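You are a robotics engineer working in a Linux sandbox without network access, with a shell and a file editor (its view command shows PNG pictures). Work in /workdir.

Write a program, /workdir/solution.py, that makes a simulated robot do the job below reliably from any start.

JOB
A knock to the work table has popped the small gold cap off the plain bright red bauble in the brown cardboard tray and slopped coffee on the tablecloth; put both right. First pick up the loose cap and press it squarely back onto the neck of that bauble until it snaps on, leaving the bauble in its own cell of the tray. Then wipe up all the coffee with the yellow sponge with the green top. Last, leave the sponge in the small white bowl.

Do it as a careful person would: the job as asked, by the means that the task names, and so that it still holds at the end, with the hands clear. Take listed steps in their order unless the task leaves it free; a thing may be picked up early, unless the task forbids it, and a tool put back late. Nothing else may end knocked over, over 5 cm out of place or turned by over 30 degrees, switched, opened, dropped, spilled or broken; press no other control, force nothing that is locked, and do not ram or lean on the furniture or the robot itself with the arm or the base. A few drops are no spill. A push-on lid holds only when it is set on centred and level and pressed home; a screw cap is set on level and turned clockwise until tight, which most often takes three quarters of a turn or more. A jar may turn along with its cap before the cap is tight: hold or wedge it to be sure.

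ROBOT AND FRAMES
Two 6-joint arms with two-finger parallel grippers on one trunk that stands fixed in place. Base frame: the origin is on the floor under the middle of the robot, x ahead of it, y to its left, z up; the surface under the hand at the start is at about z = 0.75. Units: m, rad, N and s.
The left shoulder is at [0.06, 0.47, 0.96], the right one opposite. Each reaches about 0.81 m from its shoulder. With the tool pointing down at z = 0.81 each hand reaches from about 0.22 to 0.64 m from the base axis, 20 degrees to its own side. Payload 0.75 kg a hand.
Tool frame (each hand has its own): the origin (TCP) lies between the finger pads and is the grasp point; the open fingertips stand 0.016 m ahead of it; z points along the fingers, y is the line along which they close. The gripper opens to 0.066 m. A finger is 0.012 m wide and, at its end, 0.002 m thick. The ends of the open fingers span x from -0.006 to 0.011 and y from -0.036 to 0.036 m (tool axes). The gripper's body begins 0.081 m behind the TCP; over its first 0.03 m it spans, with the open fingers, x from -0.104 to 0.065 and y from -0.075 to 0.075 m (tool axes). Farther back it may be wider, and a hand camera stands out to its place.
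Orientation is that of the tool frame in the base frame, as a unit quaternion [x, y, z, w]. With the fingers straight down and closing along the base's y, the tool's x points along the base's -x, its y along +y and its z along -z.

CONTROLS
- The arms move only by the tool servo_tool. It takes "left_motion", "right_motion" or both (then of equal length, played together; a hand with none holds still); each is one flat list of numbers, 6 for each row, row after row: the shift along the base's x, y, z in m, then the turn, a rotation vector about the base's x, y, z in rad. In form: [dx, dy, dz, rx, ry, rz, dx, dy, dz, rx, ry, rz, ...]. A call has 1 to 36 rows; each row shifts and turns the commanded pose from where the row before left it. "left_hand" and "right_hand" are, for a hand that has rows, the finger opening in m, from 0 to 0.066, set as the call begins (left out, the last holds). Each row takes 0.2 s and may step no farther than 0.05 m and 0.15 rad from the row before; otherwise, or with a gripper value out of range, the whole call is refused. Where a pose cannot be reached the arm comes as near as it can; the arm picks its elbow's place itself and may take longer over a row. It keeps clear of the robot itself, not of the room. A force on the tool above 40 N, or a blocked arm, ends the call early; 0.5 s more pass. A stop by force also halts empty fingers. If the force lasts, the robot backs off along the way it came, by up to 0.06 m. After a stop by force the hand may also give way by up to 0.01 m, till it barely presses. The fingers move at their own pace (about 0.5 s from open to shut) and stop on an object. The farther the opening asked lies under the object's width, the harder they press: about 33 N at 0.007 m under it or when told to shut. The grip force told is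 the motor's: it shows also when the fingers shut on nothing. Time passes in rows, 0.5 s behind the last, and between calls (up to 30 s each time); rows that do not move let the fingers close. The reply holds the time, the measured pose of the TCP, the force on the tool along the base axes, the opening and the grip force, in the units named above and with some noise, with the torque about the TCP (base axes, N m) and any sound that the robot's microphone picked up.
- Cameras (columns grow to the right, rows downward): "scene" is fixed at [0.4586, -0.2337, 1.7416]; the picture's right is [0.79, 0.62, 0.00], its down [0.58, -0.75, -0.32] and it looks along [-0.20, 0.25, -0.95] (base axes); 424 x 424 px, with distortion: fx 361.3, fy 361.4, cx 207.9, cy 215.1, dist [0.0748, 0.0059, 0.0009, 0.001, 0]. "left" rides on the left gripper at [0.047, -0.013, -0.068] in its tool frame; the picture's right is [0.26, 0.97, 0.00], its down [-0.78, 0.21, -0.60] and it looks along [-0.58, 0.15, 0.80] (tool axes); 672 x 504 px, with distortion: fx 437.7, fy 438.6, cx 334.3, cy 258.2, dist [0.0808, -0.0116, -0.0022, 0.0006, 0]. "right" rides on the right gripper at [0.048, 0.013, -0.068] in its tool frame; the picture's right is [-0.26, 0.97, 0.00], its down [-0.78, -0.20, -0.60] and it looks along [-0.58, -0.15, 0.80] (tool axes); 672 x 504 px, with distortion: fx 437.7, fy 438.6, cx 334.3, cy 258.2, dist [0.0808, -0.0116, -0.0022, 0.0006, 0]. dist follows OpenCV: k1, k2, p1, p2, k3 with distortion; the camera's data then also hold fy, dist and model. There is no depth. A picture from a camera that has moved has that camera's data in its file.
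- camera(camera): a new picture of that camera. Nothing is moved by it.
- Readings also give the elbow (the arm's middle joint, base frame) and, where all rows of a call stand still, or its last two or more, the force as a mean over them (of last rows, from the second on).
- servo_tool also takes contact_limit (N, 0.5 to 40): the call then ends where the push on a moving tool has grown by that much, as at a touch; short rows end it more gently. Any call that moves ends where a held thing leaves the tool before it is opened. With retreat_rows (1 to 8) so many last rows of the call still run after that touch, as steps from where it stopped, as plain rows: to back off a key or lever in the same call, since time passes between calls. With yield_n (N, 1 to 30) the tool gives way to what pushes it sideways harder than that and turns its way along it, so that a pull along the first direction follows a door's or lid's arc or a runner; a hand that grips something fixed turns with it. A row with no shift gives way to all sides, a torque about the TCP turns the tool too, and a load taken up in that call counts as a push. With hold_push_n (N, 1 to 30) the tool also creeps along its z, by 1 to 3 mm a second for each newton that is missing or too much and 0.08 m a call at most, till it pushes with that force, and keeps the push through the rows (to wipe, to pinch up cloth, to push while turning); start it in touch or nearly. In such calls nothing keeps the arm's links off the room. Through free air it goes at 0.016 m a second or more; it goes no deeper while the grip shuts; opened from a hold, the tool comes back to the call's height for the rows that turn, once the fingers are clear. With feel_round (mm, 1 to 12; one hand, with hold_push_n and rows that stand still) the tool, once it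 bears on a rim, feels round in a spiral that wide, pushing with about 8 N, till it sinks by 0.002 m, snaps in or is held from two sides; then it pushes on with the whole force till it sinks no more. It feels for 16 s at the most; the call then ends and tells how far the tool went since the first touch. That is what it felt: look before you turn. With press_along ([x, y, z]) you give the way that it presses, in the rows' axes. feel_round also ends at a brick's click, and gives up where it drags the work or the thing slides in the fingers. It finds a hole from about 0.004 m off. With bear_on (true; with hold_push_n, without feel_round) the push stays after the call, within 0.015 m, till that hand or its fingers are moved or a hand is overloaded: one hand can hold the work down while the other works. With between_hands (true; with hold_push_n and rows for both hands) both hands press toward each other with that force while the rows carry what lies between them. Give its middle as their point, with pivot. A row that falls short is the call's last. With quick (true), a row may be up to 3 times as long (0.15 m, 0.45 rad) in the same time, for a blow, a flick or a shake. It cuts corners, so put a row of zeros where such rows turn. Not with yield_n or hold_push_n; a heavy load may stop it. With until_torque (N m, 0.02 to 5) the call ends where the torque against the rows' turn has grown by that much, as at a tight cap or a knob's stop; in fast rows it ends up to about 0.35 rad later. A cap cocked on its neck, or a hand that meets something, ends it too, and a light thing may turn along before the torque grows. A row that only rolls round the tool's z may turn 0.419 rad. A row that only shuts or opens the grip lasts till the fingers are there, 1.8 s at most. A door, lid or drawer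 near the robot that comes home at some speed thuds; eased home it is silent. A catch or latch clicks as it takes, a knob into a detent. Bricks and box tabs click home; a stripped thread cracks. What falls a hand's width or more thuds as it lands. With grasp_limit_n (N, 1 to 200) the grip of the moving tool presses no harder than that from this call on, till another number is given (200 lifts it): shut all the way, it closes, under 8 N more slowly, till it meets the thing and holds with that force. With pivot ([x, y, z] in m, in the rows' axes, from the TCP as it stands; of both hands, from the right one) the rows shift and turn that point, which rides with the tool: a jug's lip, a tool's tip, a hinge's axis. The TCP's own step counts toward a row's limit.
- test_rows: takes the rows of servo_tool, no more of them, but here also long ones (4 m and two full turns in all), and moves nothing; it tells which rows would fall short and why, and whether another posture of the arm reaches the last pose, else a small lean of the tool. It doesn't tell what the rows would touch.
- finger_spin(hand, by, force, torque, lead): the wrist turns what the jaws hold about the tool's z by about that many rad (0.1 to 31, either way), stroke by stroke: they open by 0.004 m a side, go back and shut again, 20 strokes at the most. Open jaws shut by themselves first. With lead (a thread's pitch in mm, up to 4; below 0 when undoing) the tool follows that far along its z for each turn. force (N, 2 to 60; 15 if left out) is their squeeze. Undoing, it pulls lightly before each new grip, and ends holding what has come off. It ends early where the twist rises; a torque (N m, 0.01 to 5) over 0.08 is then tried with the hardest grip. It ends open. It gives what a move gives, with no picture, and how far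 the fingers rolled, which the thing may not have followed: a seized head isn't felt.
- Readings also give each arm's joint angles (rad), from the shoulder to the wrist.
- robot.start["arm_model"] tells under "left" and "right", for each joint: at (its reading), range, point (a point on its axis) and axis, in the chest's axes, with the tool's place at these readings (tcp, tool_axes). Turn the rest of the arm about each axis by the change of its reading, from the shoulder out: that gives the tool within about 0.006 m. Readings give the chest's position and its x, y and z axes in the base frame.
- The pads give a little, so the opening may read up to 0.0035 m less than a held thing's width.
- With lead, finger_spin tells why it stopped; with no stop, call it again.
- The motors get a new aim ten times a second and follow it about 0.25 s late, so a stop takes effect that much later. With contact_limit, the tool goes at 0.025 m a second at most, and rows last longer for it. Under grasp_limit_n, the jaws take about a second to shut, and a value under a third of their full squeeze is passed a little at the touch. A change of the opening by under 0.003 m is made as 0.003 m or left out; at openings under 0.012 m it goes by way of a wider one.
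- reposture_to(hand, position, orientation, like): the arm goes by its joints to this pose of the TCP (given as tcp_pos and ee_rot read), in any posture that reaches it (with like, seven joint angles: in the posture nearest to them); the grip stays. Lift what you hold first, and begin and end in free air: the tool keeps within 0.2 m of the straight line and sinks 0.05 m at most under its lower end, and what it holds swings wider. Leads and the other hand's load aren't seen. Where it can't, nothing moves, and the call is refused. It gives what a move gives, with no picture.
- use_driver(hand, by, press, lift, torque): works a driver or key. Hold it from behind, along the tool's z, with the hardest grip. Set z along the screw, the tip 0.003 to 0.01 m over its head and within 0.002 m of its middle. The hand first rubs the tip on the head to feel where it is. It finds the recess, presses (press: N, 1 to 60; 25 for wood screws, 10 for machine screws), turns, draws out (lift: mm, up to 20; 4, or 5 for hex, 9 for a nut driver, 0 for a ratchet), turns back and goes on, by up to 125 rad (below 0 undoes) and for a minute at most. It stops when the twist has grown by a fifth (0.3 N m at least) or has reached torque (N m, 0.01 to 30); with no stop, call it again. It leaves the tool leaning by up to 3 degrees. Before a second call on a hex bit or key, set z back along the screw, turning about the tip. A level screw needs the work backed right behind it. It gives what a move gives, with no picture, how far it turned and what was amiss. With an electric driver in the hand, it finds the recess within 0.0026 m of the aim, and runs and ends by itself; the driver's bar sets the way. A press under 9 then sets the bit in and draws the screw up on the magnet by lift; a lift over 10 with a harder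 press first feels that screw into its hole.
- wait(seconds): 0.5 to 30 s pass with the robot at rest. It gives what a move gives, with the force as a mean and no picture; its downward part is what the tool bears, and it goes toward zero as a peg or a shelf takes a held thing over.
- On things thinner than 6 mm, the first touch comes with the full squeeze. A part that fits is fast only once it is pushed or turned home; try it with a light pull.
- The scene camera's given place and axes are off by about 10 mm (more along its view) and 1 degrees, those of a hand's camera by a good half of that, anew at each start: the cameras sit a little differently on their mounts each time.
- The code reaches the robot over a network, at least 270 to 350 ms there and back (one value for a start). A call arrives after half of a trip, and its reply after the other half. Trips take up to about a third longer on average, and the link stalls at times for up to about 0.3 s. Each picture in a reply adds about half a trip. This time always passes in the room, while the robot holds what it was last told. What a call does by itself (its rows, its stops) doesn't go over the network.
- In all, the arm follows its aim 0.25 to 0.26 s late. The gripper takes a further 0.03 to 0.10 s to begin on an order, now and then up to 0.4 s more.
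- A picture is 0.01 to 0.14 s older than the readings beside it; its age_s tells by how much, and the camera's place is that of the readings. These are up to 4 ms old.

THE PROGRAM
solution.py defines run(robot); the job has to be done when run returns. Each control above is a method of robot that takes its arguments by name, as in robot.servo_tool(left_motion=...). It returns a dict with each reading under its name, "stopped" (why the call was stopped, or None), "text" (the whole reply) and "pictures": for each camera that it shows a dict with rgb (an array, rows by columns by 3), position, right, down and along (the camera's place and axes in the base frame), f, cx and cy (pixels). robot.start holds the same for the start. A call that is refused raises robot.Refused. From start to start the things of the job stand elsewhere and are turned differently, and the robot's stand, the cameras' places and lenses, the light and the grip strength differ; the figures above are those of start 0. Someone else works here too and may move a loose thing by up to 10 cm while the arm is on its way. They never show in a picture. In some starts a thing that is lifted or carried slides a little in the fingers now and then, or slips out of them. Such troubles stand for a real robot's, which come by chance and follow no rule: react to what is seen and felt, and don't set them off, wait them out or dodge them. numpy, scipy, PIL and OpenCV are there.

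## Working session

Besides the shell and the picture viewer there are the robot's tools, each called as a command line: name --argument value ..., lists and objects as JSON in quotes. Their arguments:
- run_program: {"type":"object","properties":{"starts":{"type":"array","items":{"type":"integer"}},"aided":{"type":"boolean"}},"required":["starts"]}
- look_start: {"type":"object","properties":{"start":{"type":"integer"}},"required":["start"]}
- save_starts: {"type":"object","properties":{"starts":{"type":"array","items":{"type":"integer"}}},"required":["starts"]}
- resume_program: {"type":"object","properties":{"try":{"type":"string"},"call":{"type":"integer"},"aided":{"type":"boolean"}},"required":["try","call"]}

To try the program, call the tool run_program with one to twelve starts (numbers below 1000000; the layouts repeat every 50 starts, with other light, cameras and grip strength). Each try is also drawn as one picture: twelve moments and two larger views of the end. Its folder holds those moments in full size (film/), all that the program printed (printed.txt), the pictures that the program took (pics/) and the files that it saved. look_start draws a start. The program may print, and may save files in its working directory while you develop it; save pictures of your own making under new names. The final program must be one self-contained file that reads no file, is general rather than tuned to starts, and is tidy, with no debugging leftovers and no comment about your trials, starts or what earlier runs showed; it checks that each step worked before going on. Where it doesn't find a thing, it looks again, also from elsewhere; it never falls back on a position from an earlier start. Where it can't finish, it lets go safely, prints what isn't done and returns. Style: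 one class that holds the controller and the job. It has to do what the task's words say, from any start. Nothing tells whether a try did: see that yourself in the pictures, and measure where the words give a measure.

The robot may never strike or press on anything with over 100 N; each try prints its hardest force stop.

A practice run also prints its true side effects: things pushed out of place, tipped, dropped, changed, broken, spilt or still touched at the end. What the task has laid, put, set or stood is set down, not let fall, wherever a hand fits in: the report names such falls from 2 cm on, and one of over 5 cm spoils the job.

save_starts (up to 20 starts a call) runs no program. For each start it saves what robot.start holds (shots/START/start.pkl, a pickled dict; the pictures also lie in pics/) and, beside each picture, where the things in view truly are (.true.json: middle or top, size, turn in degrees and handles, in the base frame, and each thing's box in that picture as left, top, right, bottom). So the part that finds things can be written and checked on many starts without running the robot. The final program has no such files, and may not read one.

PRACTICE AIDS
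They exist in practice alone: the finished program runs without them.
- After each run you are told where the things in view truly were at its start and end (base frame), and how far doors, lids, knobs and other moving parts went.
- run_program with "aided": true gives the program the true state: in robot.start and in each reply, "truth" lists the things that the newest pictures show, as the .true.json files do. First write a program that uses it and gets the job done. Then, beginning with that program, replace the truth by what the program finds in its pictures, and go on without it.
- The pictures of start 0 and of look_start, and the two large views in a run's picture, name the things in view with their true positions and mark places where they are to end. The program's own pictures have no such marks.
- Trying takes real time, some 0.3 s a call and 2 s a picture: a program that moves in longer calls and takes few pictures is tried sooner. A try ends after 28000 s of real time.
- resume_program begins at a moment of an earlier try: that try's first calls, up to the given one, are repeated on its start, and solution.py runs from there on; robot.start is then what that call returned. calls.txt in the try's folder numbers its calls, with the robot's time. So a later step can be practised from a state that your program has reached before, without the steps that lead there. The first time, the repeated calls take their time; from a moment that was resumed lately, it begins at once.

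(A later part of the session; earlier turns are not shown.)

```bash
cd /workdir && cat src/00_head.py src/05_init.py src/10_geom.py src/15_arm.py
```

```text
"""Cap the red bauble, wipe up the coffee and leave the sponge in the bowl."""
from itertools import chain, cycle
from types import SimpleNamespace

import cv2
import numpy as np
from scipy.ndimage import binary_closing, binary_fill_holes, gaussian_filter, map_coordinates
from scipy.optimize import least_squares
from scipy.spatial import cKDTree
from scipy.spatial.transform import Rotation

UP = np.array([0.0, 0.0, 1.0])
AHEAD = np.array([1.0, 0.0, 0.0])
NOWHERE = np.zeros(3)
DOWNWARD = np.diag([-1.0, 1.0, -1.0])
JOINTS = [0, 1, 3, 4, 5, 6]
TABLE_Z = 0.75

# The fingers in the tool frame; y counts outward from a pad's face.
TIP = np.array([0.0036, 0.0, 0.016])
FINGER_EDGES = (
    ((0.0095, 0.0042, 0.0110), (0.0142, 0.0142, -0.0120)),
    ((0.0072, -0.0001, 0.0160), (0.0000, -0.0001, 0.0160)),
    ((-0.0020, 0.0001, 0.0140), (-0.0129, 0.0031, -0.0160)),
)
PLAY = np.array([0.003, 0.015, 0.009, 0.003, 0.005, 0.003])
STIFFNESS = np.array([120.0, 200.0, 260.0, 40.0, 37.0, 40.0])
OPEN = 0.066
REACH = 0.59
TRAVEL_Z = 0.88
OUTLOOKS = ((0.28, 0.45), (0.28, 0.3), (0.4, 0.3), (0.4, 0.15), (0.28, 0.15), (0.28, 0.0), (0.4, 0.0))

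CAP_RADIUS = 0.008
CAP_HEIGHT = 0.0085
PETAL_RADIUS = 0.009
PETAL_DROP = 0.003
BALL_RADIUS = 0.030
BALL_Z = 0.784
NECK_RISE = 0.035
CROWN_RISE = 0.033
NECK_RADIUS = 0.0066
BORE_RADIUS = 0.00615
AIMS = [(x, 0.0, 0.0) for x in (-0.0008, -0.0008, -0.0015, 0.0, -0.0008, 0.0007, -0.0022)]
SPONGE = (0.093, 0.0632, 0.032)
SPONGE_CORNER = 0.008
SPONGE_HOLD = 0.008
SQUEEZE = 0.030
OVERHANG = 0.024
BOWL_RADIUS = 0.050
BOWL_HEIGHT = 0.049
BOWL_LEEWAY = 0.066


class Job:
    """The controller of both arms and the steps of the job."""

    def __init__(self, robot):
        self.robot = robot
        self.now = dict(robot.start)
        self.arms = {hand: self.make_arm(hand) for hand in ("left", "right")}
        self.ball = self.arms["left"].tcp
        self.cap = None
        self.aims = cycle(np.array(AIMS))
        self.table = None
        self.bowl = None
        self.snapped = False

    def run(self):
        steps = {"the cap is not on the bauble": self.cap_bauble,
                 "the coffee is not all wiped up": self.wipe_up,
                 "the sponge is not in the bowl": self.stow_sponge,
                 "the hands are not clear": self.clear_hands}
        undone = []
        for failure, step in steps.items():
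            try:
                step()
            except (RuntimeError, ValueError, cv2.error, self.robot.Refused) as trouble:
                undone.append(f"{failure} ({trouble})")
        print("Not done: " + "; ".join(undone) if undone else "Done: cap on, coffee wiped up, sponge in the bowl.")

    def clear_hands(self):
        """Set down on bare cloth whatever is still held, and stand aside."""
        for hand, arm in self.arms.items():
            if arm.laden:
                self.lose_aim(hand)
                self.set_down(hand, self.pose(hand)[0])
            self.stand_aside(hand)

    def make_arm(self, hand):
        start = self.robot.start
        model, chest = start["arm_model"][hand], np.array(start["chest position"])
        position, axes = self.reading(hand)
        view = self.as_view(start["pictures"][hand])
        mount = (axes.T @ view.axes, (view.eye - position) @ axes)
        return SimpleNamespace(
            zero=np.array(model["at"])[JOINTS], points=np.array(model["point"])[JOINTS] + chest,
            hinges=self.unit(np.array(model["axis"])[JOINTS]), tcp=np.array(model["tcp"]) + chest,
            tool=Rotation.from_matrix(np.array(model["tool_axes"]).T).as_matrix(),
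            aim=(position, axes), lag=np.c_[np.zeros(6), PLAY],
            doubt=np.tile(np.diag([0.008, 0.002]) ** 2, (6, 1, 1)),
            given_mount=mount, mount=mount, mount_views=[], fix=np.eye(3), laden=False)

    # ------------------------------------------------------------ geometry

    @staticmethod
    def turn(vector):
        return Rotation.from_rotvec(vector).as_matrix()

    @staticmethod
    def turn_of(matrix):
        return Rotation.from_matrix(matrix).as_rotvec()

    @staticmethod
    def unit(vector):
        vector = np.asarray(vector, float)
        return vector / np.maximum(np.linalg.norm(vector, axis=-1, keepdims=True), 1e-12)

    def swing(self, source, goal):
        """The shortest turn that takes one direction to another."""
        source, goal = self.unit(source), self.unit(goal)
        axis = np.cross(source, goal)
        return self.turn(self.unit(axis) * np.arctan2(np.linalg.norm(axis), source @ goal))

    def ring(self, centre, axis, radius, count=48):
        angle = np.linspace(0, 2 * np.pi, count, endpoint=False)
        flat = np.c_[np.cos(angle), np.sin(angle), np.zeros(count)]
        return centre + radius * flat @ self.swing(UP, axis).T

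    @staticmethod
    def as_view(picture):
        lens = np.array([[picture["f"], 0, picture["cx"]],
                         [0, picture.get("fy", picture["f"]), picture["cy"]], [0, 0, 1.0]])
        axes = np.array([picture["right"], picture["down"], picture["along"]], float).T
        return SimpleNamespace(rgb=np.asarray(picture["rgb"]), lens=lens,
                               dist=np.array(picture.get("dist", np.zeros(5)), float),
                               axes=Rotation.from_matrix(axes).as_matrix(),
                               eye=np.array(picture["position"], float))

    @staticmethod
    def pixels(view, points):
        local = (np.asarray(points, float) - view.eye) @ view.axes
        depth = np.maximum(local[..., 2], 1e-3)
        x, y = np.clip(local[..., 0] / depth, -2, 2), np.clip(local[..., 1] / depth, -2, 2)
        k1, k2, p1, p2, k3 = view.dist
        r2 = x * x + y * y
        bounded = np.minimum(r2, 2.0)
        gain = 1 + bounded * (k1 + bounded * (k2 + bounded * k3))
        bent = np.stack([x * gain + 2 * p1 * x * y + p2 * (r2 + 2 * x * x),
                         y * gain + 2 * p2 * x * y + p1 * (r2 + 2 * y * y)], -1)
        return bent * np.diag(view.lens)[:2] + view.lens[:2, 2]

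    def rays(self, view, pixels):
        flat = cv2.undistortPoints(np.array(pixels, float).reshape(-1, 1, 2), view.lens, view.dist)[:, 0]
        return self.unit(np.c_[flat, np.ones(len(flat))]) @ view.axes.T

    @staticmethod
    def sample(image, pixels):
        return map_coordinates(image, [pixels[..., 1], pixels[..., 0]], order=1, mode="nearest")

    @staticmethod
    def in_picture(view, pixels, margin=0):
        rows, columns = view.rgb.shape[:2]
        return np.all((pixels >= margin) & (pixels <= [columns - 1 - margin, rows - 1 - margin]), axis=-1)

    def seek_edges(self, image, pixels, normals, reach):
        """Where the image rises most steeply along each normal, and how steeply."""
        steps = np.arange(-reach - 1.5, reach + 1.51, 0.25)
        profile = self.sample(image, pixels[:, None] + steps[None, :, None] * normals[:, None])
        slope = np.gradient(profile, 0.25, axis=1)
        peak = np.where(np.abs(steps) <= reach, slope, -np.inf).argmax(1)
        steepest = slope[np.arange(len(peak)), peak]
        weight = np.maximum(slope - 0.5 * steepest[:, None], 0) * (np.abs(steps - steps[peak, None]) <= 1.5)
        offset = (weight * steps).sum(1) / np.maximum(weight.sum(1), 1e-9)
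        return pixels + offset[:, None] * normals, steepest

    def outward(self, outline):
        """The outward normals of a closed, convex outline."""
        along = np.roll(outline, -1, 0) - np.roll(outline, 1, 0)
        normals = self.unit(along[:, ::-1] * [1, -1])
        return normals * np.sign(np.sum(normals * (outline - outline.mean(0))))

    @staticmethod
    def blobs(mask, least, gap=3):
        """The connected parts of a mask as lists of pixels, the largest first."""
        kernel = cv2.getStructuringElement(cv2.MORPH_ELLIPSE, (gap, gap))
        joined = cv2.morphologyEx(mask.astype(np.uint8), cv2.MORPH_CLOSE, kernel)
        count, labels, stats, _ = cv2.connectedComponentsWithStats(joined)
        order = sorted(range(1, count), key=lambda i: -stats[i, 4])
        return [np.argwhere(labels == i)[:, ::-1].astype(float) for i in order if stats[i, 4] >= least]

    # ------------------------------------------------------------- the arms

    def reading(self, hand):
        return (np.array(self.now[hand + "_tcp_pos"], float),
                Rotation.from_quat(self.now[hand + "_ee_rot"]).as_matrix())

    def pose(self, hand):
        """The fingertips' middle and the tool's axes, with the lean that the camera has shown."""
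        position, axes = self.reading(hand)
        axes = self.arms[hand].fix @ axes
        return position + axes @ TIP, axes

    def opening(self, hand):
        return self.now[hand + "_grip_width"]

    def forward(self, arm, angles):
        rotation, shift, hinges, points = np.eye(3), np.zeros(3), [], []
        for hinge, point, angle in zip(arm.hinges, arm.points, angles - arm.zero):
            hinge, point = rotation @ hinge, rotation @ point + shift
            step = self.turn(hinge * angle)
            rotation, shift = step @ rotation, step @ (shift - point) + point
            hinges.append(hinge)
            points.append(point)
        position = rotation @ arm.tcp + shift
        jacobian = np.vstack([np.cross(hinges, position - np.array(points)).T, np.array(hinges).T])
        return position, rotation @ arm.tool, jacobian

    def inverse(self, arm, position, axes, angles):
        for _ in range(12):
            here, facing, jacobian = self.forward(arm, angles)
            error = np.r_[position - here, self.turn_of(axes @ facing.T)]
            if np.abs(error).max() < 1e-6:
                break
            step = np.linalg.solve(jacobian.T @ jacobian + 1e-6 * np.eye(6), jacobian.T @ error)
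            angles = angles + np.clip(step, -0.3, 0.3)
        return angles

    def joints(self, hand):
        coarse = np.array(self.now[hand + "_joint angles"], float)[JOINTS]
        return self.inverse(self.arms[hand], *self.reading(hand), coarse)

    def send(self, hand, aims, **options):
        """Play a list of commanded poses; False if the robot ended the call early."""
        arm = self.arms[hand]
        rows = []
        for position, axes in aims:
            step = np.r_[position - arm.aim[0], self.turn_of(axes @ arm.aim[1].T)]
            parts = 1 + int(max(np.linalg.norm(step[:3]) / 0.049, np.linalg.norm(step[3:]) / 0.148))
            rows += [step / parts] * parts
            arm.aim = (position, axes)
        for first in range(0, len(rows), 36):
            motion = [float(value) for value in np.ravel(rows[first:first + 36])]
            self.now.update(self.robot.servo_tool(**{hand + "_motion": motion}, **options))
            self.snapped |= "snap" in self.now["text"].partition("heard:")[2]
            if self.now["stopped"]:
                self.lose_aim(hand)
                return False
        return True

    def lose_aim(self, hand):
        """After a stop the commanded pose is known only to lie near the tool."""
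        arm = self.arms[hand]
        arm.aim = self.forward(arm, self.joints(hand) + arm.lag[:, 0])[:2]
        arm.doubt[:, 0, 0] += 0.012 ** 2

    def steer(self, hand, path, learn=True, rest=True, **options):
        """Lead the joints along a path, each command ahead of its joint by that joint's friction."""
        arm = self.arms[hand]
        first = before = self.joints(hand)
        lead, aims = np.zeros(6), []
        for angles in path:
            lead, before = np.clip(lead + (angles - before) / 0.0007, -1, 1), angles
            aims.append(self.forward(arm, angles + arm.lag[:, 0] + lead * arm.lag[:, 1])[:2])
        if rest:
            aims += [aims[-1]] * 3 + [self.forward(arm, path[-1] + arm.lag[:, 0])[:2]]
        if not self.send(hand, aims, **options):
            return False
        travel = np.abs(path[-1] - first).max()
        arm.doubt += np.diag([0.0002 + 0.03 * travel, 0.0001 + 0.002 * travel]) ** 2
        for joint, miss in enumerate(path[-1] - self.joints(hand)):
            if learn and rest and abs(lead[joint]) > 0.9 and abs(miss) < 0.1:
                sense, doubt = np.array([1.0, lead[joint]]), arm.doubt[joint]
                gain = doubt @ sense / (sense @ doubt @ sense + (0.0018 + 0.01 * travel) ** 2)
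                arm.lag[joint] += gain * miss
                doubt -= np.outer(gain, sense @ doubt)
        arm.lag = np.c_[np.clip(arm.lag[:, 0], -0.08, 0.08), np.clip(arm.lag[:, 1], 0.3 * PLAY, 1.8 * PLAY)]
        return True

    def follow(self, hand, poses, **options):
        arm, path = self.arms[hand], [self.joints(hand)]
        for tip, axes in poses:
            path.append(self.inverse(arm, tip - axes @ TIP, arm.fix.T @ axes, path[-1]))
        return self.steer(hand, path[1:], **options)

    def line(self, start, goal, step):
        """Poses along a straight way that begins and ends gently."""
        shift, turn = goal[0] - start[0], self.turn_of(goal[1] @ start[1].T)
        count = 2 + int(max(np.linalg.norm(shift) / step, np.linalg.norm(turn) / 0.09))
        shares = (1 - np.cos(np.pi * np.arange(1, count + 1) / count)) / 2
        return [(start[0] + share * shift, self.turn(share * turn) @ start[1]) for share in shares]

    def move(self, hand, tip, axes=None, step=0.025, **options):
        start = self.pose(hand)
        goal = (np.array(tip, float), start[1] if axes is None else axes)
        return self.follow(hand, self.line(start, goal, step), **options)

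    def settle(self, hand, tip, axes, tolerance, tries=5, **options):
        """Move again and again till the fingertips rest near enough to a place."""
        for _ in range(tries):
            if not self.move(hand, tip, axes, **options):
                return False
            if np.linalg.norm(self.pose(hand)[0] - tip) < tolerance:
                break
        return True

    def travel(self, hand, tip, axes=DOWNWARD, **options):
        """Go up, across above everything on the table, and down; a load that only shifts doesn't end the way."""
        goal = (np.array(tip, float), axes)
        for _ in range(4):
            stops = [self.pose(hand), goal]
            if np.linalg.norm((goal[0] - stops[0][0])[:2]) > 0.02:
                stops[1:1] = [(np.r_[place[:2], TRAVEL_Z], facing) for place, facing in stops if place[2] < TRAVEL_Z]
            poses = [pose for leg in zip(stops, stops[1:]) for pose in self.line(*leg, 0.025)]
            if self.follow(hand, poses, **options):
                return
            if "left the tool" not in self.now["stopped"]:
                break
        raise RuntimeError("the arm was stopped on its way")

    def point(self, hand, offset):
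        """The place of a point that rides with the fingertips, and how each joint moves it."""
        arm = self.arms[hand]
        position, axes, jacobian = self.forward(arm, self.joints(hand))
        lever = arm.fix @ axes @ (TIP + offset)
        return position + lever, jacobian[:3] + np.cross(jacobian[3:].T, lever).T

    def dip(self, hand, offset, height, learn=False, **options):
        """Raise or lower a point by the shoulder alone, so that friction holds the other joints still."""
        angles = self.joints(hand)
        place, jacobian = self.point(hand, offset)
        change = np.eye(6)[1] * (height - place[2]) / jacobian[2, 1]
        return self.steer(hand, [angles + share * change for share in (0.25, 0.5, 0.75, 1)], learn=learn, **options)

    def press(self, hand, force):
        """Push against a force: each joint is asked for as much more as its share of that force bends it."""
        arm = self.arms[hand]
        bend = -force @ self.point(hand, NOWHERE)[1] / STIFFNESS
        bend[1] += arm.lag[1, 1] if force.any() else 0
        goal = self.forward(arm, self.joints(hand) + arm.lag[:, 0] + bend)[:2]
        return self.send(hand, self.line(arm.aim, goal, 1.0))

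    def outreach(self, hand, place):
        """The level way from the shoulder to a place."""
        return (place - self.arms[hand].points[1]) * [1, 1, 0]

    def within(self, hand, place, reach):
        way = self.outreach(hand, place)
        return place - self.unit(way) * max(np.linalg.norm(way) - reach, 0)

    def grip(self, hand, opening, force=None):
        options = {hand + "_hand": float(opening)}
        if force:
            options["grasp_limit_n"] = force
        self.send(hand, [self.arms[hand].aim] * (7 if force else 3), **options)
        return self.opening(hand)

    def let_go(self, hand, opening=OPEN):
        self.grip(hand, opening)
        self.arms[hand].laden = False

    def look(self, camera):
        return self.placed(self.robot.camera(camera=camera)["pictures"][camera], camera)

    def placed(self, picture, camera):
        """A picture with the best known place of its camera."""
        view = self.as_view(picture)
        if camera in self.arms:
            axes, eye = self.arms[camera].given_mount
            view.read_tool = view.axes @ axes.T
            view.tcp = view.eye - view.read_tool @ eye
            view.opening = self.opening(camera)
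            self.relocate(view, camera)
        return view

    def relocate(self, view, hand):
        arm = self.arms[hand]
        view.tool = arm.fix @ view.read_tool
        view.axes = view.tool @ arm.mount[0]
        view.eye = view.tcp + view.tool @ arm.mount[1]
```

```bash
cd /workdir && cat src/20_calib.py src/25_plan.py src/30_close.py
```

```text
    # --------------------------------------------------------- calibration

    def finger_edges(self, opening, count=16):
        """Points on the fingers' outlines in the tool frame, and the way that each edge runs."""
        points, ways = [], []
        for side in (-1, 1):
            for (start, end), sense in zip(FINGER_EDGES, (-1, 1, 1)):
                edge = (np.linspace(start, end, count) + [0, opening / 2, 0]) * [1, side, 1]
                points.append(edge)
                ways.append(np.tile(self.unit(edge[-1] - edge[0]) * sense * side, (count, 1)))
        return np.vstack(points), np.vstack(ways)

    def fit_mount(self, views, axes, eye):
        """The place of a hand camera in its tool frame, from the dark fingers in its pictures."""
        greys = [gaussian_filter(view.rgb.mean(2), 0.7) for view in views]
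        edges = [self.finger_edges(view.opening) for view in views]

        def camera(error):
            return SimpleNamespace(lens=views[0].lens, dist=views[0].dist,
                                   axes=self.turn(error[:3]) @ axes, eye=eye + error[3:])

        def outline(error, points, ways):
            spots = self.pixels(camera(error), points)
            along = self.unit(self.pixels(camera(error), points + 1e-4 * ways) - spots)
            return spots, along[:, ::-1] * [-1, 1]

        error = np.zeros(6)
        for step, span, gap in ((0.0015, 13, 5.0), (0.0005, 4, 2.5)):
            shifts = error[3:] + step * (np.indices((2 * span + 1,) * 3).reshape(3, -1).T - span)
            score = -np.sum((shifts / 0.006) ** 2, axis=1) * 0.002
            for grey, (points, ways) in zip(greys, edges):
                shade = gaussian_filter(np.log(np.clip(grey, 45, 110)), gap / 2)
                normals = outline(error, points[::3], ways[::3])[1]
                spots = self.pixels(camera(np.zeros(6)), points[::3] - shifts[:, None])
                rise = self.sample(shade, spots + gap * normals) - self.sample(shade, spots - gap * normals)
                score += rise.mean(1) / len(views)
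            error[3:] = shifts[score.argmax()]
        for reach in (5, 3, 2):
            found = []
            for grey, (points, ways) in zip(greys, edges):
                spots, normals = outline(error, points, ways)
                spots, steep = self.seek_edges(grey, spots, normals, reach)
                keep = steep > 8
                found.append((points[keep], spots[keep], normals[keep]))
            points, spots, normals = (np.vstack(part) for part in zip(*found))

            def misfit(guess):
                off = np.sum((self.pixels(camera(guess), points) - spots) * normals, axis=1)
                return np.r_[off, guess[:3] * 40, guess[3:] * 20]

            error = least_squares(misfit, error, loss="soft_l1", f_scale=0.3, x_scale=0.005).x
        share = np.sum(np.abs(misfit(error)[:-6]) < 0.7) / sum(len(edge[0]) for edge in edges)
        return camera(error).axes, camera(error).eye, share

    def learn_mount(self, hand, view):
        """Refine the camera's place on its hand with one more picture of the empty fingers."""
        arm = self.arms[hand]
        if len(arm.mount_views) < 3 and not arm.laden:
            arm.mount_views.append(view)
            axes, eye, share = self.fit_mount(arm.mount_views, *arm.given_mount)
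            if share > 0.3:
                arm.mount = (axes, eye)
            else:
                arm.mount_views.pop()
            self.relocate(view, hand)

    def learn_lean(self, hand, view):
        """Correct the tool's read orientation by the upright and level edges in a picture."""
        vertical = self.find_vertical(view)
        if vertical and vertical.doubt < 0.015:
            self.arms[hand].fix = self.swing(vertical.up, UP) @ self.arms[hand].fix
            self.relocate(view, hand)

    def finger_mask(self, view, margin=4):
        """The pixels that the hand's own fingers may hide."""
        mask = np.zeros(view.rgb.shape[:2], np.uint8)
        corners = []
        for (start, end) in (FINGER_EDGES[0], FINGER_EDGES[2]):
            start, end = np.array(start), np.array(end)
            corners += [start + (end - start) * (z - start[2]) / (end[2] - start[2]) for z in (TIP[2], -0.045)]
        corners += [corners[0] * [1, 0, 1], corners[1] * [1, 0.2, 1], corners[3] + [0, 0.03, 0]]
        corners = np.array(corners)
        corners = np.linspace(corners[:, None], corners[None], 12).reshape(-1, 3)
        for side in (-1, 1):
            points = (corners + [0, view.opening / 2, 0]) * [1, side, 1]
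            spots = self.pixels(view, view.tcp + points @ view.tool.T)
            cv2.fillConvexPoly(mask, cv2.convexHull(np.round(spots).astype(np.int32)), 1)
        return cv2.dilate(mask, np.ones((2 * margin + 1,) * 2, np.uint8)) > 0

    def find_vertical(self, view):
        """The true upward direction in the view's frame, from the edges of box-shaped things."""
        grey = cv2.undistort(cv2.cvtColor(view.rgb, cv2.COLOR_RGB2GRAY), view.lens, view.dist)
        clear = cv2.undistort(np.uint8(~self.finger_mask(view)), view.lens, view.dist)
        clear = cv2.erode(clear, np.ones((9, 9), np.uint8), borderValue=0) * 1.0
        grey = (255 * np.sqrt(cv2.GaussianBlur(grey, (0, 0), 0.6) / 255.0)).astype(np.uint8)
        lines = cv2.createLineSegmentDetector().detect(grey)[0]
        if lines is None:
            return None
        ends = lines.reshape(-1, 2, 2).astype(float)
        length = np.linalg.norm(ends[:, 1] - ends[:, 0], axis=1)
        keep = (length > 22) & (self.sample(clear, ends.mean(1)) == 1)
        ends, length = ends[keep], length[keep]
        if len(ends) < 8:
            return None
        rays = np.concatenate([(ends - view.lens[:2, 2]) / np.diag(view.lens)[:2], np.ones((len(ends), 2, 1))], 2)
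        normals = self.unit(np.cross(rays[:, 0], rays[:, 1])) @ view.axes.T
        middles = self.unit(rays.mean(1)) @ view.axes.T
        noise = np.hypot(0.003, 0.3 / length)

        def misfits(frames):
            lever = np.sqrt(np.maximum(1 - (middles @ frames) ** 2, 0.02))
            return np.min(np.abs(normals @ frames) / lever, axis=-1)

        tilts = np.radians(np.indices((17, 17)).reshape(2, -1).T - 8.0)
        tilts = self.turn(np.c_[tilts, np.zeros(len(tilts))])
        best = []
        for yaw in np.radians(np.arange(90.0)):
            frames = tilts @ self.turn(UP * yaw)
            score = np.exp(-0.5 * (misfits(frames) / np.hypot(noise, 0.008)) ** 2) @ length
            best.append((score.max(), frames[score.argmax()]))
        frame = max(best, key=lambda item: item[0])[1]
        fit = least_squares(lambda turn: misfits(self.turn(turn) @ frame) / noise, np.zeros(3),
                            loss="arctan", f_scale=1.5, x_scale=0.01)
        frame = self.turn(fit.x) @ frame
        agree = misfits(frame) < 2 * noise
        family = np.argmin(np.abs(normals @ frame), axis=1)
        slopes = (np.cross(frame.T[family], normals) / noise[:, None])[agree]
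        doubt = np.sqrt(np.trace(np.linalg.inv(slopes.T @ slopes + np.eye(3))[:2, :2]))
        return SimpleNamespace(up=frame[:, 2], doubt=doubt)

    # -------------------------------------------------- finders, from above

    def plan(self, view, height, step=0.002, middle=(0.42, 0.0), reach=(0.30, 0.62)):
        """A picture redrawn on a level plane, in the base's x and y."""
        xs, ys = (np.arange(centre - half, centre + half, step) for centre, half in zip(middle, reach))
        points = np.stack(np.broadcast_arrays(xs[:, None], ys[None], height), -1)
        spots = self.pixels(view, points)
        seen = self.in_picture(view, spots, 2) & ((points - view.eye) @ view.axes[:, 2] > 0.02)
        if hasattr(view, "tcp"):
            seen &= self.sample(self.finger_mask(view) * 1.0, spots) == 0
        blur = max(0.3, 0.4 * step * view.lens[0, 0] / abs(view.eye[2] - height))
        red, green, blue = (self.sample(channel, spots) for channel in self.colours(view, blur))
        high, low = np.max([red, green, blue], 0), np.min([red, green, blue], 0)
        pale = seen & (high > 0.4) & (low > 0.8 * high)
        _, labels, stats, _ = cv2.connectedComponentsWithStats(np.uint8(pale), connectivity=4)
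        cloth = pale & (stats[labels, 4] * step ** 2 > 0.004)
        return SimpleNamespace(points=points, step=step, seen=seen, red=red, green=green, blue=blue, high=high,
                               cloth=cloth)

    @staticmethod
    def widened(plan, mask, margin):
        return cv2.distanceTransform(np.uint8(~mask), cv2.DIST_L2, 5) * plan.step <= margin

    def patches(self, plan, mask, least, gap=0.0):
        """The connected parts of a mask with their holes filled, measured in metres."""
        kernel = cv2.getStructuringElement(cv2.MORPH_ELLIPSE, (1 + 2 * round(gap / plan.step / 2),) * 2)
        joined = cv2.morphologyEx(np.uint8(mask & plan.seen), cv2.MORPH_CLOSE, kernel)
        count, labels, stats, _ = cv2.connectedComponentsWithStats(np.uint8(binary_fill_holes(joined)))
        found = []
        for label in np.flatnonzero(stats[1:, 4] * plan.step ** 2 >= least) + 1:
            inside = labels == label
            points = plan.points[inside]
            corners = cv2.boxPoints(cv2.minAreaRect(np.float32(points[:, :2]))).astype(float)
            short, long = sorted(np.diff(corners[:3], axis=0), key=np.linalg.norm)
            found.append(SimpleNamespace(
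                inside=inside, points=points, area=len(points) * plan.step ** 2,
                centre=np.r_[corners.mean(0), points[0, 2]], way=self.unit(np.r_[long, 0]),
                length=np.linalg.norm(long) + plan.step, width=np.linalg.norm(short) + plan.step))
        return found

    def around(self, plan, patch, near, far):
        return self.widened(plan, patch.inside, far) & ~self.widened(plan, patch.inside, near) & plan.seen

    @staticmethod
    def share(mask, region):
        return np.sum(mask & region) / max(region.sum(), 1)

    def spot_bauble(self, view):
        """Crimson patches of a bauble's size that lie in brown cardboard, the best first."""
        plan = self.plan(view, BALL_Z)
        red, green, blue = plan.red, plan.green, plan.blue
        crimson = (red > 0.12) & (green < 0.5 * red) & (green - blue < 0.1 * red)
        brown = (red < 0.75) & (green > 0.55 * red) & (blue < 0.85 * red)
        found = []
        for patch in self.patches(plan, crimson, 0.0009, 0.008):
            if 0.04 < patch.length < 0.072 and patch.width > 0.6 * patch.length:
                patch.score = self.share(brown, self.around(plan, patch, 0.004, 0.012))
                found.append(patch)
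        return sorted((patch for patch in found if patch.score > 0.3), key=lambda patch: -patch.score * patch.area)

    def spot_cap(self, view):
        """Small gold patches that lie on the bare cloth, the nearest to the bauble first."""
        plan = self.plan(view, TABLE_Z + 0.005, 0.0015)
        yellow = (plan.red + plan.green) / 2 - plan.blue
        gold = (yellow > 0.2 * plan.red + 0.03) & (plan.green > 0.62 * plan.red)
        found = []
        for patch in self.patches(plan, gold, 0.00007, 0.003):
            if 0.010 < patch.length < 0.029 and all(self.share(plan.cloth, self.around(plan, patch, *band)) > 0.5
                                                    for band in ((0.005, 0.012), (0.022, 0.034))):
                patch.score = np.percentile((yellow - (plan.red - plan.green))[patch.inside], 75)
                found.append(patch)
        return sorted((patch for patch in found if patch.score > 0.1),
                      key=lambda patch: np.linalg.norm(patch.centre - self.ball))

    @staticmethod
    def is_green(red, green, blue):
        return (green > 0.05) & (green > 1.3 * red) & (green > 1.12 * blue)

    @staticmethod
    def is_yellow(red, green, blue):
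        return (green > 0.2) & (green > 0.75 * red) & (green < 1.05 * red) & (blue < 0.5 * green)

    def is_sponge(self, *colours):
        return self.is_green(*colours) | self.is_yellow(*colours)

    def spot_sponge(self, view):
        """Green patches of the size of the sponge's top, lying on the cloth or on the bowl, the best first."""
        found = []
        for floor in (TABLE_Z, TABLE_Z + BOWL_HEIGHT):
            plan = self.plan(view, floor + SPONGE[2])
            found += self.patches(plan, self.is_green(plan.red, plan.green, plan.blue), 0.003, 0.004)
        for patch in found:
            patch.score = -np.hypot(patch.length - SPONGE[0], patch.width - SPONGE[1])
        return sorted((patch for patch in found if patch.score > -0.02), key=lambda patch: -patch.score)

    def spot_coffee(self, view):
        """Brown patches that lie on the bare cloth, the most coffee-like first."""
        plan = self.plan(view, TABLE_Z)
        red, green, blue = plan.red, plan.green, plan.blue
        brown = (red > 0.2) & (blue < 0.72 * red) & (green > 0.5 * red) & (green < 0.88 * red)
        found = []
        for patch in self.patches(plan, brown, 0.0008, 0.004):
            solid = patch.length < min(0.16, 2.5 * patch.width) and self.share(brown, patch.inside) > 0.55
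            if solid and self.share(plan.cloth, self.around(plan, patch, 0.005, 0.015)) > 0.6:
                patch.score = np.percentile((1 - blue / np.maximum(red, 0.01))[patch.inside], 75)
                found.append(patch)
        return sorted((patch for patch in found if patch.score > 0.45), key=lambda patch: -patch.score)

    def spot_stains(self, view, spill):
        """What is left of a spill: places near it that are browner than the cloth around."""
        plan = self.plan(view, TABLE_Z, 0.002, spill.mean(0)[:2], (0.12, 0.12))
        distance = cKDTree(spill).query(plan.points)[0]
        tint = gaussian_filter(1 - plan.blue / np.maximum(plan.red, 0.05), 0.8)
        tint -= np.median(tint[plan.cloth]) if plan.cloth.any() else 0
        found = self.patches(plan, (tint > 0.035) & (plan.high > 0.25) & (distance < 0.014), 0.00002)
        for patch in found:
            patch.score = tint[patch.inside].max()
        return found

    def spot_bowl(self, view):
        """Empty white discs of the bowl's size that brighten toward their rim all the way round, the best first."""
        plan = self.plan(view, TABLE_Z + BOWL_HEIGHT, 0.0015)
        white = plan.seen & (plan.high > 0.3) & (np.minimum(plan.green, plan.blue) > 0.8 * plan.high)
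        shade = np.float32(np.where(white, plan.green, np.nan))

        def shifted(image, spoke):
            return cv2.warpAffine(image, np.c_[np.eye(2), -spoke[1::-1] / plan.step], image.shape[::-1],
                                  borderValue=np.nan)

        spokes = self.ring(NOWHERE, UP, BOWL_RADIUS, 40)
        score, shown = np.zeros((2, *shade.shape))
        for spoke in spokes:
            rim, wall, floor = (shifted(shade, share * spoke) for share in (0.976, 0.88, 0.6))
            score += np.where(np.isnan(rim + wall + floor), 0, np.clip((rim - wall) / 0.05, -1, 1))
            shown += shifted(np.float32(plan.seen), spoke) > 0.5
        score /= np.maximum(shown, 0.8 * len(spokes))
        found = []
        for patch in self.patches(plan, score > 0.45, 0.0):
            weight = (score[patch.inside] - 0.45) ** 2
            patch.centre, patch.score = weight @ patch.points / weight.sum(), score[patch.inside].max()
            inner = plan.seen & (np.linalg.norm(plan.points - patch.centre, axis=-1) < 0.9 * BOWL_RADIUS)
            within_reach = np.linalg.norm(self.outreach("right", patch.centre)) < REACH + 0.1
            if patch.score > 0.6 and within_reach and self.share(white, inner) > 0.95:
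                found.append(patch)
        return sorted(found, key=lambda patch: -patch.score)

    # ------------------------------------------------------ close-up finders

    @staticmethod
    def colours(view, blur=0.7):
        """Red, green and blue with the white cloth as 1, 1, 1."""
        rgb = gaussian_filter(view.rgb.astype(np.float32), (blur, blur, 0))
        pale = rgb[::4, ::4].reshape(-1, 3)
        pale = pale[pale.min(1) > 0.7 * pale.max(1)]
        grey = pale.mean(1)
        pale = pale[grey >= np.percentile(grey, 70)]
        return np.moveaxis(rgb / np.maximum(np.median(pale, axis=0), 1), 2, 0)

    def ball_outline(self, view, centre, count=96):
        way = centre - view.eye
        sine = BALL_RADIUS / np.linalg.norm(way)
        return self.pixels(view, self.ring(centre - way * sine ** 2, way, BALL_RADIUS * np.sqrt(1 - sine ** 2), count))

    def find_ball(self, view, guess, leeway, hidden):
        """The middle of the red bauble: roughly from its red, then from its pale outline."""
        red, green, blue = self.colours(view, 0.8)
        redness = (red - green) / (red + green + 0.06)
        centre = guess
        if leeway:
            blobs = self.blobs((redness > 0.25) & (blue > 0.6 * green) & ~hidden, 400, 7)
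            ways = [self.unit(self.rays(view, blob[::7]).mean(0)) for blob in blobs]
            centres = [view.eye + np.linalg.norm(guess - view.eye) * way for way in ways]
            centre = next((place for place in centres if np.linalg.norm(place - guess) < leeway + 0.02), None)
            if centre is None:
                return None
        free = 1.0 - cv2.dilate(hidden.astype(np.uint8), np.ones((7, 7), np.uint8))

        def visible(spots):
            return (self.sample(free, spots) == 1) & self.in_picture(view, spots, 4)

        def fit(spots, start):
            rays = self.rays(view, spots)
            return least_squares(
                lambda point: (np.linalg.norm(np.cross(rays, point - view.eye), axis=1) - BALL_RADIUS) / 0.00015,
                start, loss="cauchy", x_scale=0.001)

        shade = -np.log((red + green) / 2 + 0.08)
        tint = gaussian_filter(np.clip(redness, 0.1, 0.35), 1.5)
        for step, count, gap in ((3.0, 60, 3.5), (1.0, 120, 1.5))[0 if leeway else 1:]:
            outline = self.ball_outline(view, centre, count)
            normals = self.outward(outline)
            shifts = step * (np.indices((19, 19, 11)).reshape(3, -1).T - [9, 9, 5])
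            spots = outline + normals * (shifts[:, :2] @ normals.T + shifts[:, 2:])[..., None]
            rise = self.sample(shade, spots + gap * normals) - self.sample(shade, spots - gap * normals)
            inner = spots - 0.12 * (outline - outline.mean(0))
            fading = self.sample(tint, inner) - self.sample(tint, spots + gap * normals)
            spots = spots[((np.clip(rise, -0.1, 0.25) + 0.6 * fading) * visible(spots)).sum(1).argmax()]
            centre = fit(spots, centre).x
        for reach in (2.0, 1.5):
            outline = self.ball_outline(view, centre, 180)
            spots, steep = self.seek_edges(shade, outline, self.outward(outline), reach)
            keep = visible(spots) & (steep > 0.025)
            if keep.sum() < 40:
                return None
            result = fit(spots[keep], centre)
            centre = result.x
        share = np.sum(np.abs(result.fun) < 2) / len(outline)
        return SimpleNamespace(centre=centre, share=share) if share > 0.25 else None

    def find_neck(self, view, ball, hidden):
        """The way that the open neck points from the bauble's middle.

        Its far rim shows dark against the bauble's pale sheen, its near rim red against the black bore.
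        """
        red, green, blue = self.colours(view, 0.7)
        free = 1.0 - cv2.dilate(hidden.astype(np.uint8), np.ones((5, 5), np.uint8))
        toward = np.arctan2(*(view.eye - ball)[1::-1])
        arcs = []
        for image, radius, middle, span, floor in (((green + blue) / 2, NECK_RADIUS, toward + np.pi, 1.65, 0.05),
                                                   (red, BORE_RADIUS, toward, 1.2, 0.15)):
            angle = middle + np.linspace(-span, span, 36)
            arcs.append((image, radius * np.c_[np.cos(angle), np.sin(angle), 0 * angle], floor))

        def rim(leans, spokes):
            turns = self.turn(np.cross(UP, np.c_[leans, np.zeros(len(leans))]))
            return self.pixels(view, ball + (spokes + NECK_RISE * UP) @ turns.transpose(0, 2, 1))

        leans = (np.indices((51, 51)).reshape(2, -1).T - 25) * 0.015
        score = np.zeros(len(leans))
        for image, spokes, floor in arcs:
            inner, outer = rim(leans, 0.88 * spokes), rim(leans, 1.12 * spokes)
            rise = np.log((self.sample(image, outer) + floor) / (self.sample(image, inner) + floor))
            score += np.sum(np.clip(rise, -0.3, 0.6) * self.sample(free, outer), axis=1)
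        lean = leans[score.argmax()]
        for reach in (2.0, 1.5):
            found = []
            for image, spokes, floor in arcs:
                outline = rim([lean], spokes)[0]
                normals = self.unit(rim([lean], 1.1 * spokes)[0] - outline)
                spots, steep = self.seek_edges(image, outline, normals, reach)
                keep = (steep > 0.15 * floor) & (self.sample(free, spots) == 1) & self.in_picture(view, spots, 2)
                found.append((spokes[keep], spots[keep], normals[keep]))
            if min(len(part[0]) for part in found) < 10:
                return None
            spokes, spots, normals = (np.vstack(part) for part in zip(*found))
            fit = least_squares(lambda x: np.sum((rim([x], spokes)[0] - spots) * normals, axis=1), lean,
                                loss="soft_l1", f_scale=0.3, x_scale=0.02)
            lean = fit.x
        share = np.sum(np.abs(fit.fun) < 0.7) / 72
        return SimpleNamespace(axis=self.turn(np.cross(UP, [*lean, 0])) @ UP, share=share) if share > 0.4 else None

    def find_crown(self, view, ball, hidden):
        """The way from the bauble's middle to a cap that sits on it: a gold disc with no gold around it."""
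        red, green, blue = self.colours(view, 1.0)
        gold = np.clip((green - blue) / (red + 0.08), 0.05, 0.3) * (green > 0.55 * red) * ~hidden
        disc = np.vstack([self.ring(NOWHERE, UP, radius, 24) for radius in (0.003, 0.006, 0.0078, 0.0086)])
        rings = [disc, np.vstack([self.ring(NOWHERE, UP, radius, 36) for radius in (0.0100, 0.0108)])]
        lean = np.zeros(2)
        for step in (0.04, 0.006):
            leans = lean + (np.indices((33, 33)).reshape(2, -1).T - 16) * step
            turns = self.turn(np.cross(UP, np.c_[leans, np.zeros(len(leans))]))
            inner, outer = (self.sample(gold, self.pixels(view, ball + (points + CROWN_RISE * UP) @ turns.swapaxes(1, 2)))
                            for points in rings)
            score = inner.mean(1) - outer.mean(1)
            lean = leans[score.argmax()]
        return SimpleNamespace(axis=turns[score.argmax()] @ UP) if score.max() > 0.12 else None

    def gold_blobs(self, view, least):
        red, green, blue = self.colours(view)
        gold = ((red + green) / 2 - blue > 0.27 * red + 0.03) & (green > 0.62 * red) & (green < 1.08 * red)
        return self.blobs(gold, least, 5)

    def blob_as_ball(self, view, blob, radius):
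        """The middle of a roundish thing of a known radius, and how round it looks."""
        hull = cv2.convexHull(blob.astype(np.float32))[:, 0]
        rays = self.rays(view, hull)
        facing = self.swing(UP, rays.mean(0))
        flat = rays @ facing
        flat = (flat[:, :2] / flat[:, 2:] * 1000).astype(np.float32)
        moments = cv2.moments(flat)
        area = max(moments["m00"], 1e-6)
        ray = self.unit(facing @ [moments["m10"] / area, moments["m01"] / area, 1000])
        sides = cv2.minAreaRect(flat)[1]
        return view.eye + ray * radius * 1000 / np.sqrt(area / np.pi), min(sides) / max(max(sides), 1e-6)

    def find_cap(self, view, guess, leeway):
        """The line of sight to the middle of the cap that is nearest to a guess, if one is near enough."""
        sights = []
        for blob in self.gold_blobs(view, 120):
            centre, roundness = self.blob_as_ball(view, blob, CAP_RADIUS)
            sight, distance = self.unit(centre - view.eye), np.linalg.norm(guess - view.eye)
            if roundness > 0.55 and 0.6 < np.linalg.norm(centre - view.eye) / distance < 1.3:
                sights.append((np.linalg.norm(np.cross(sight, guess - view.eye)), sight))
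        miss, sight = min(sights, key=lambda item: item[0], default=(np.inf, None))
        return sight if miss < leeway else None
```

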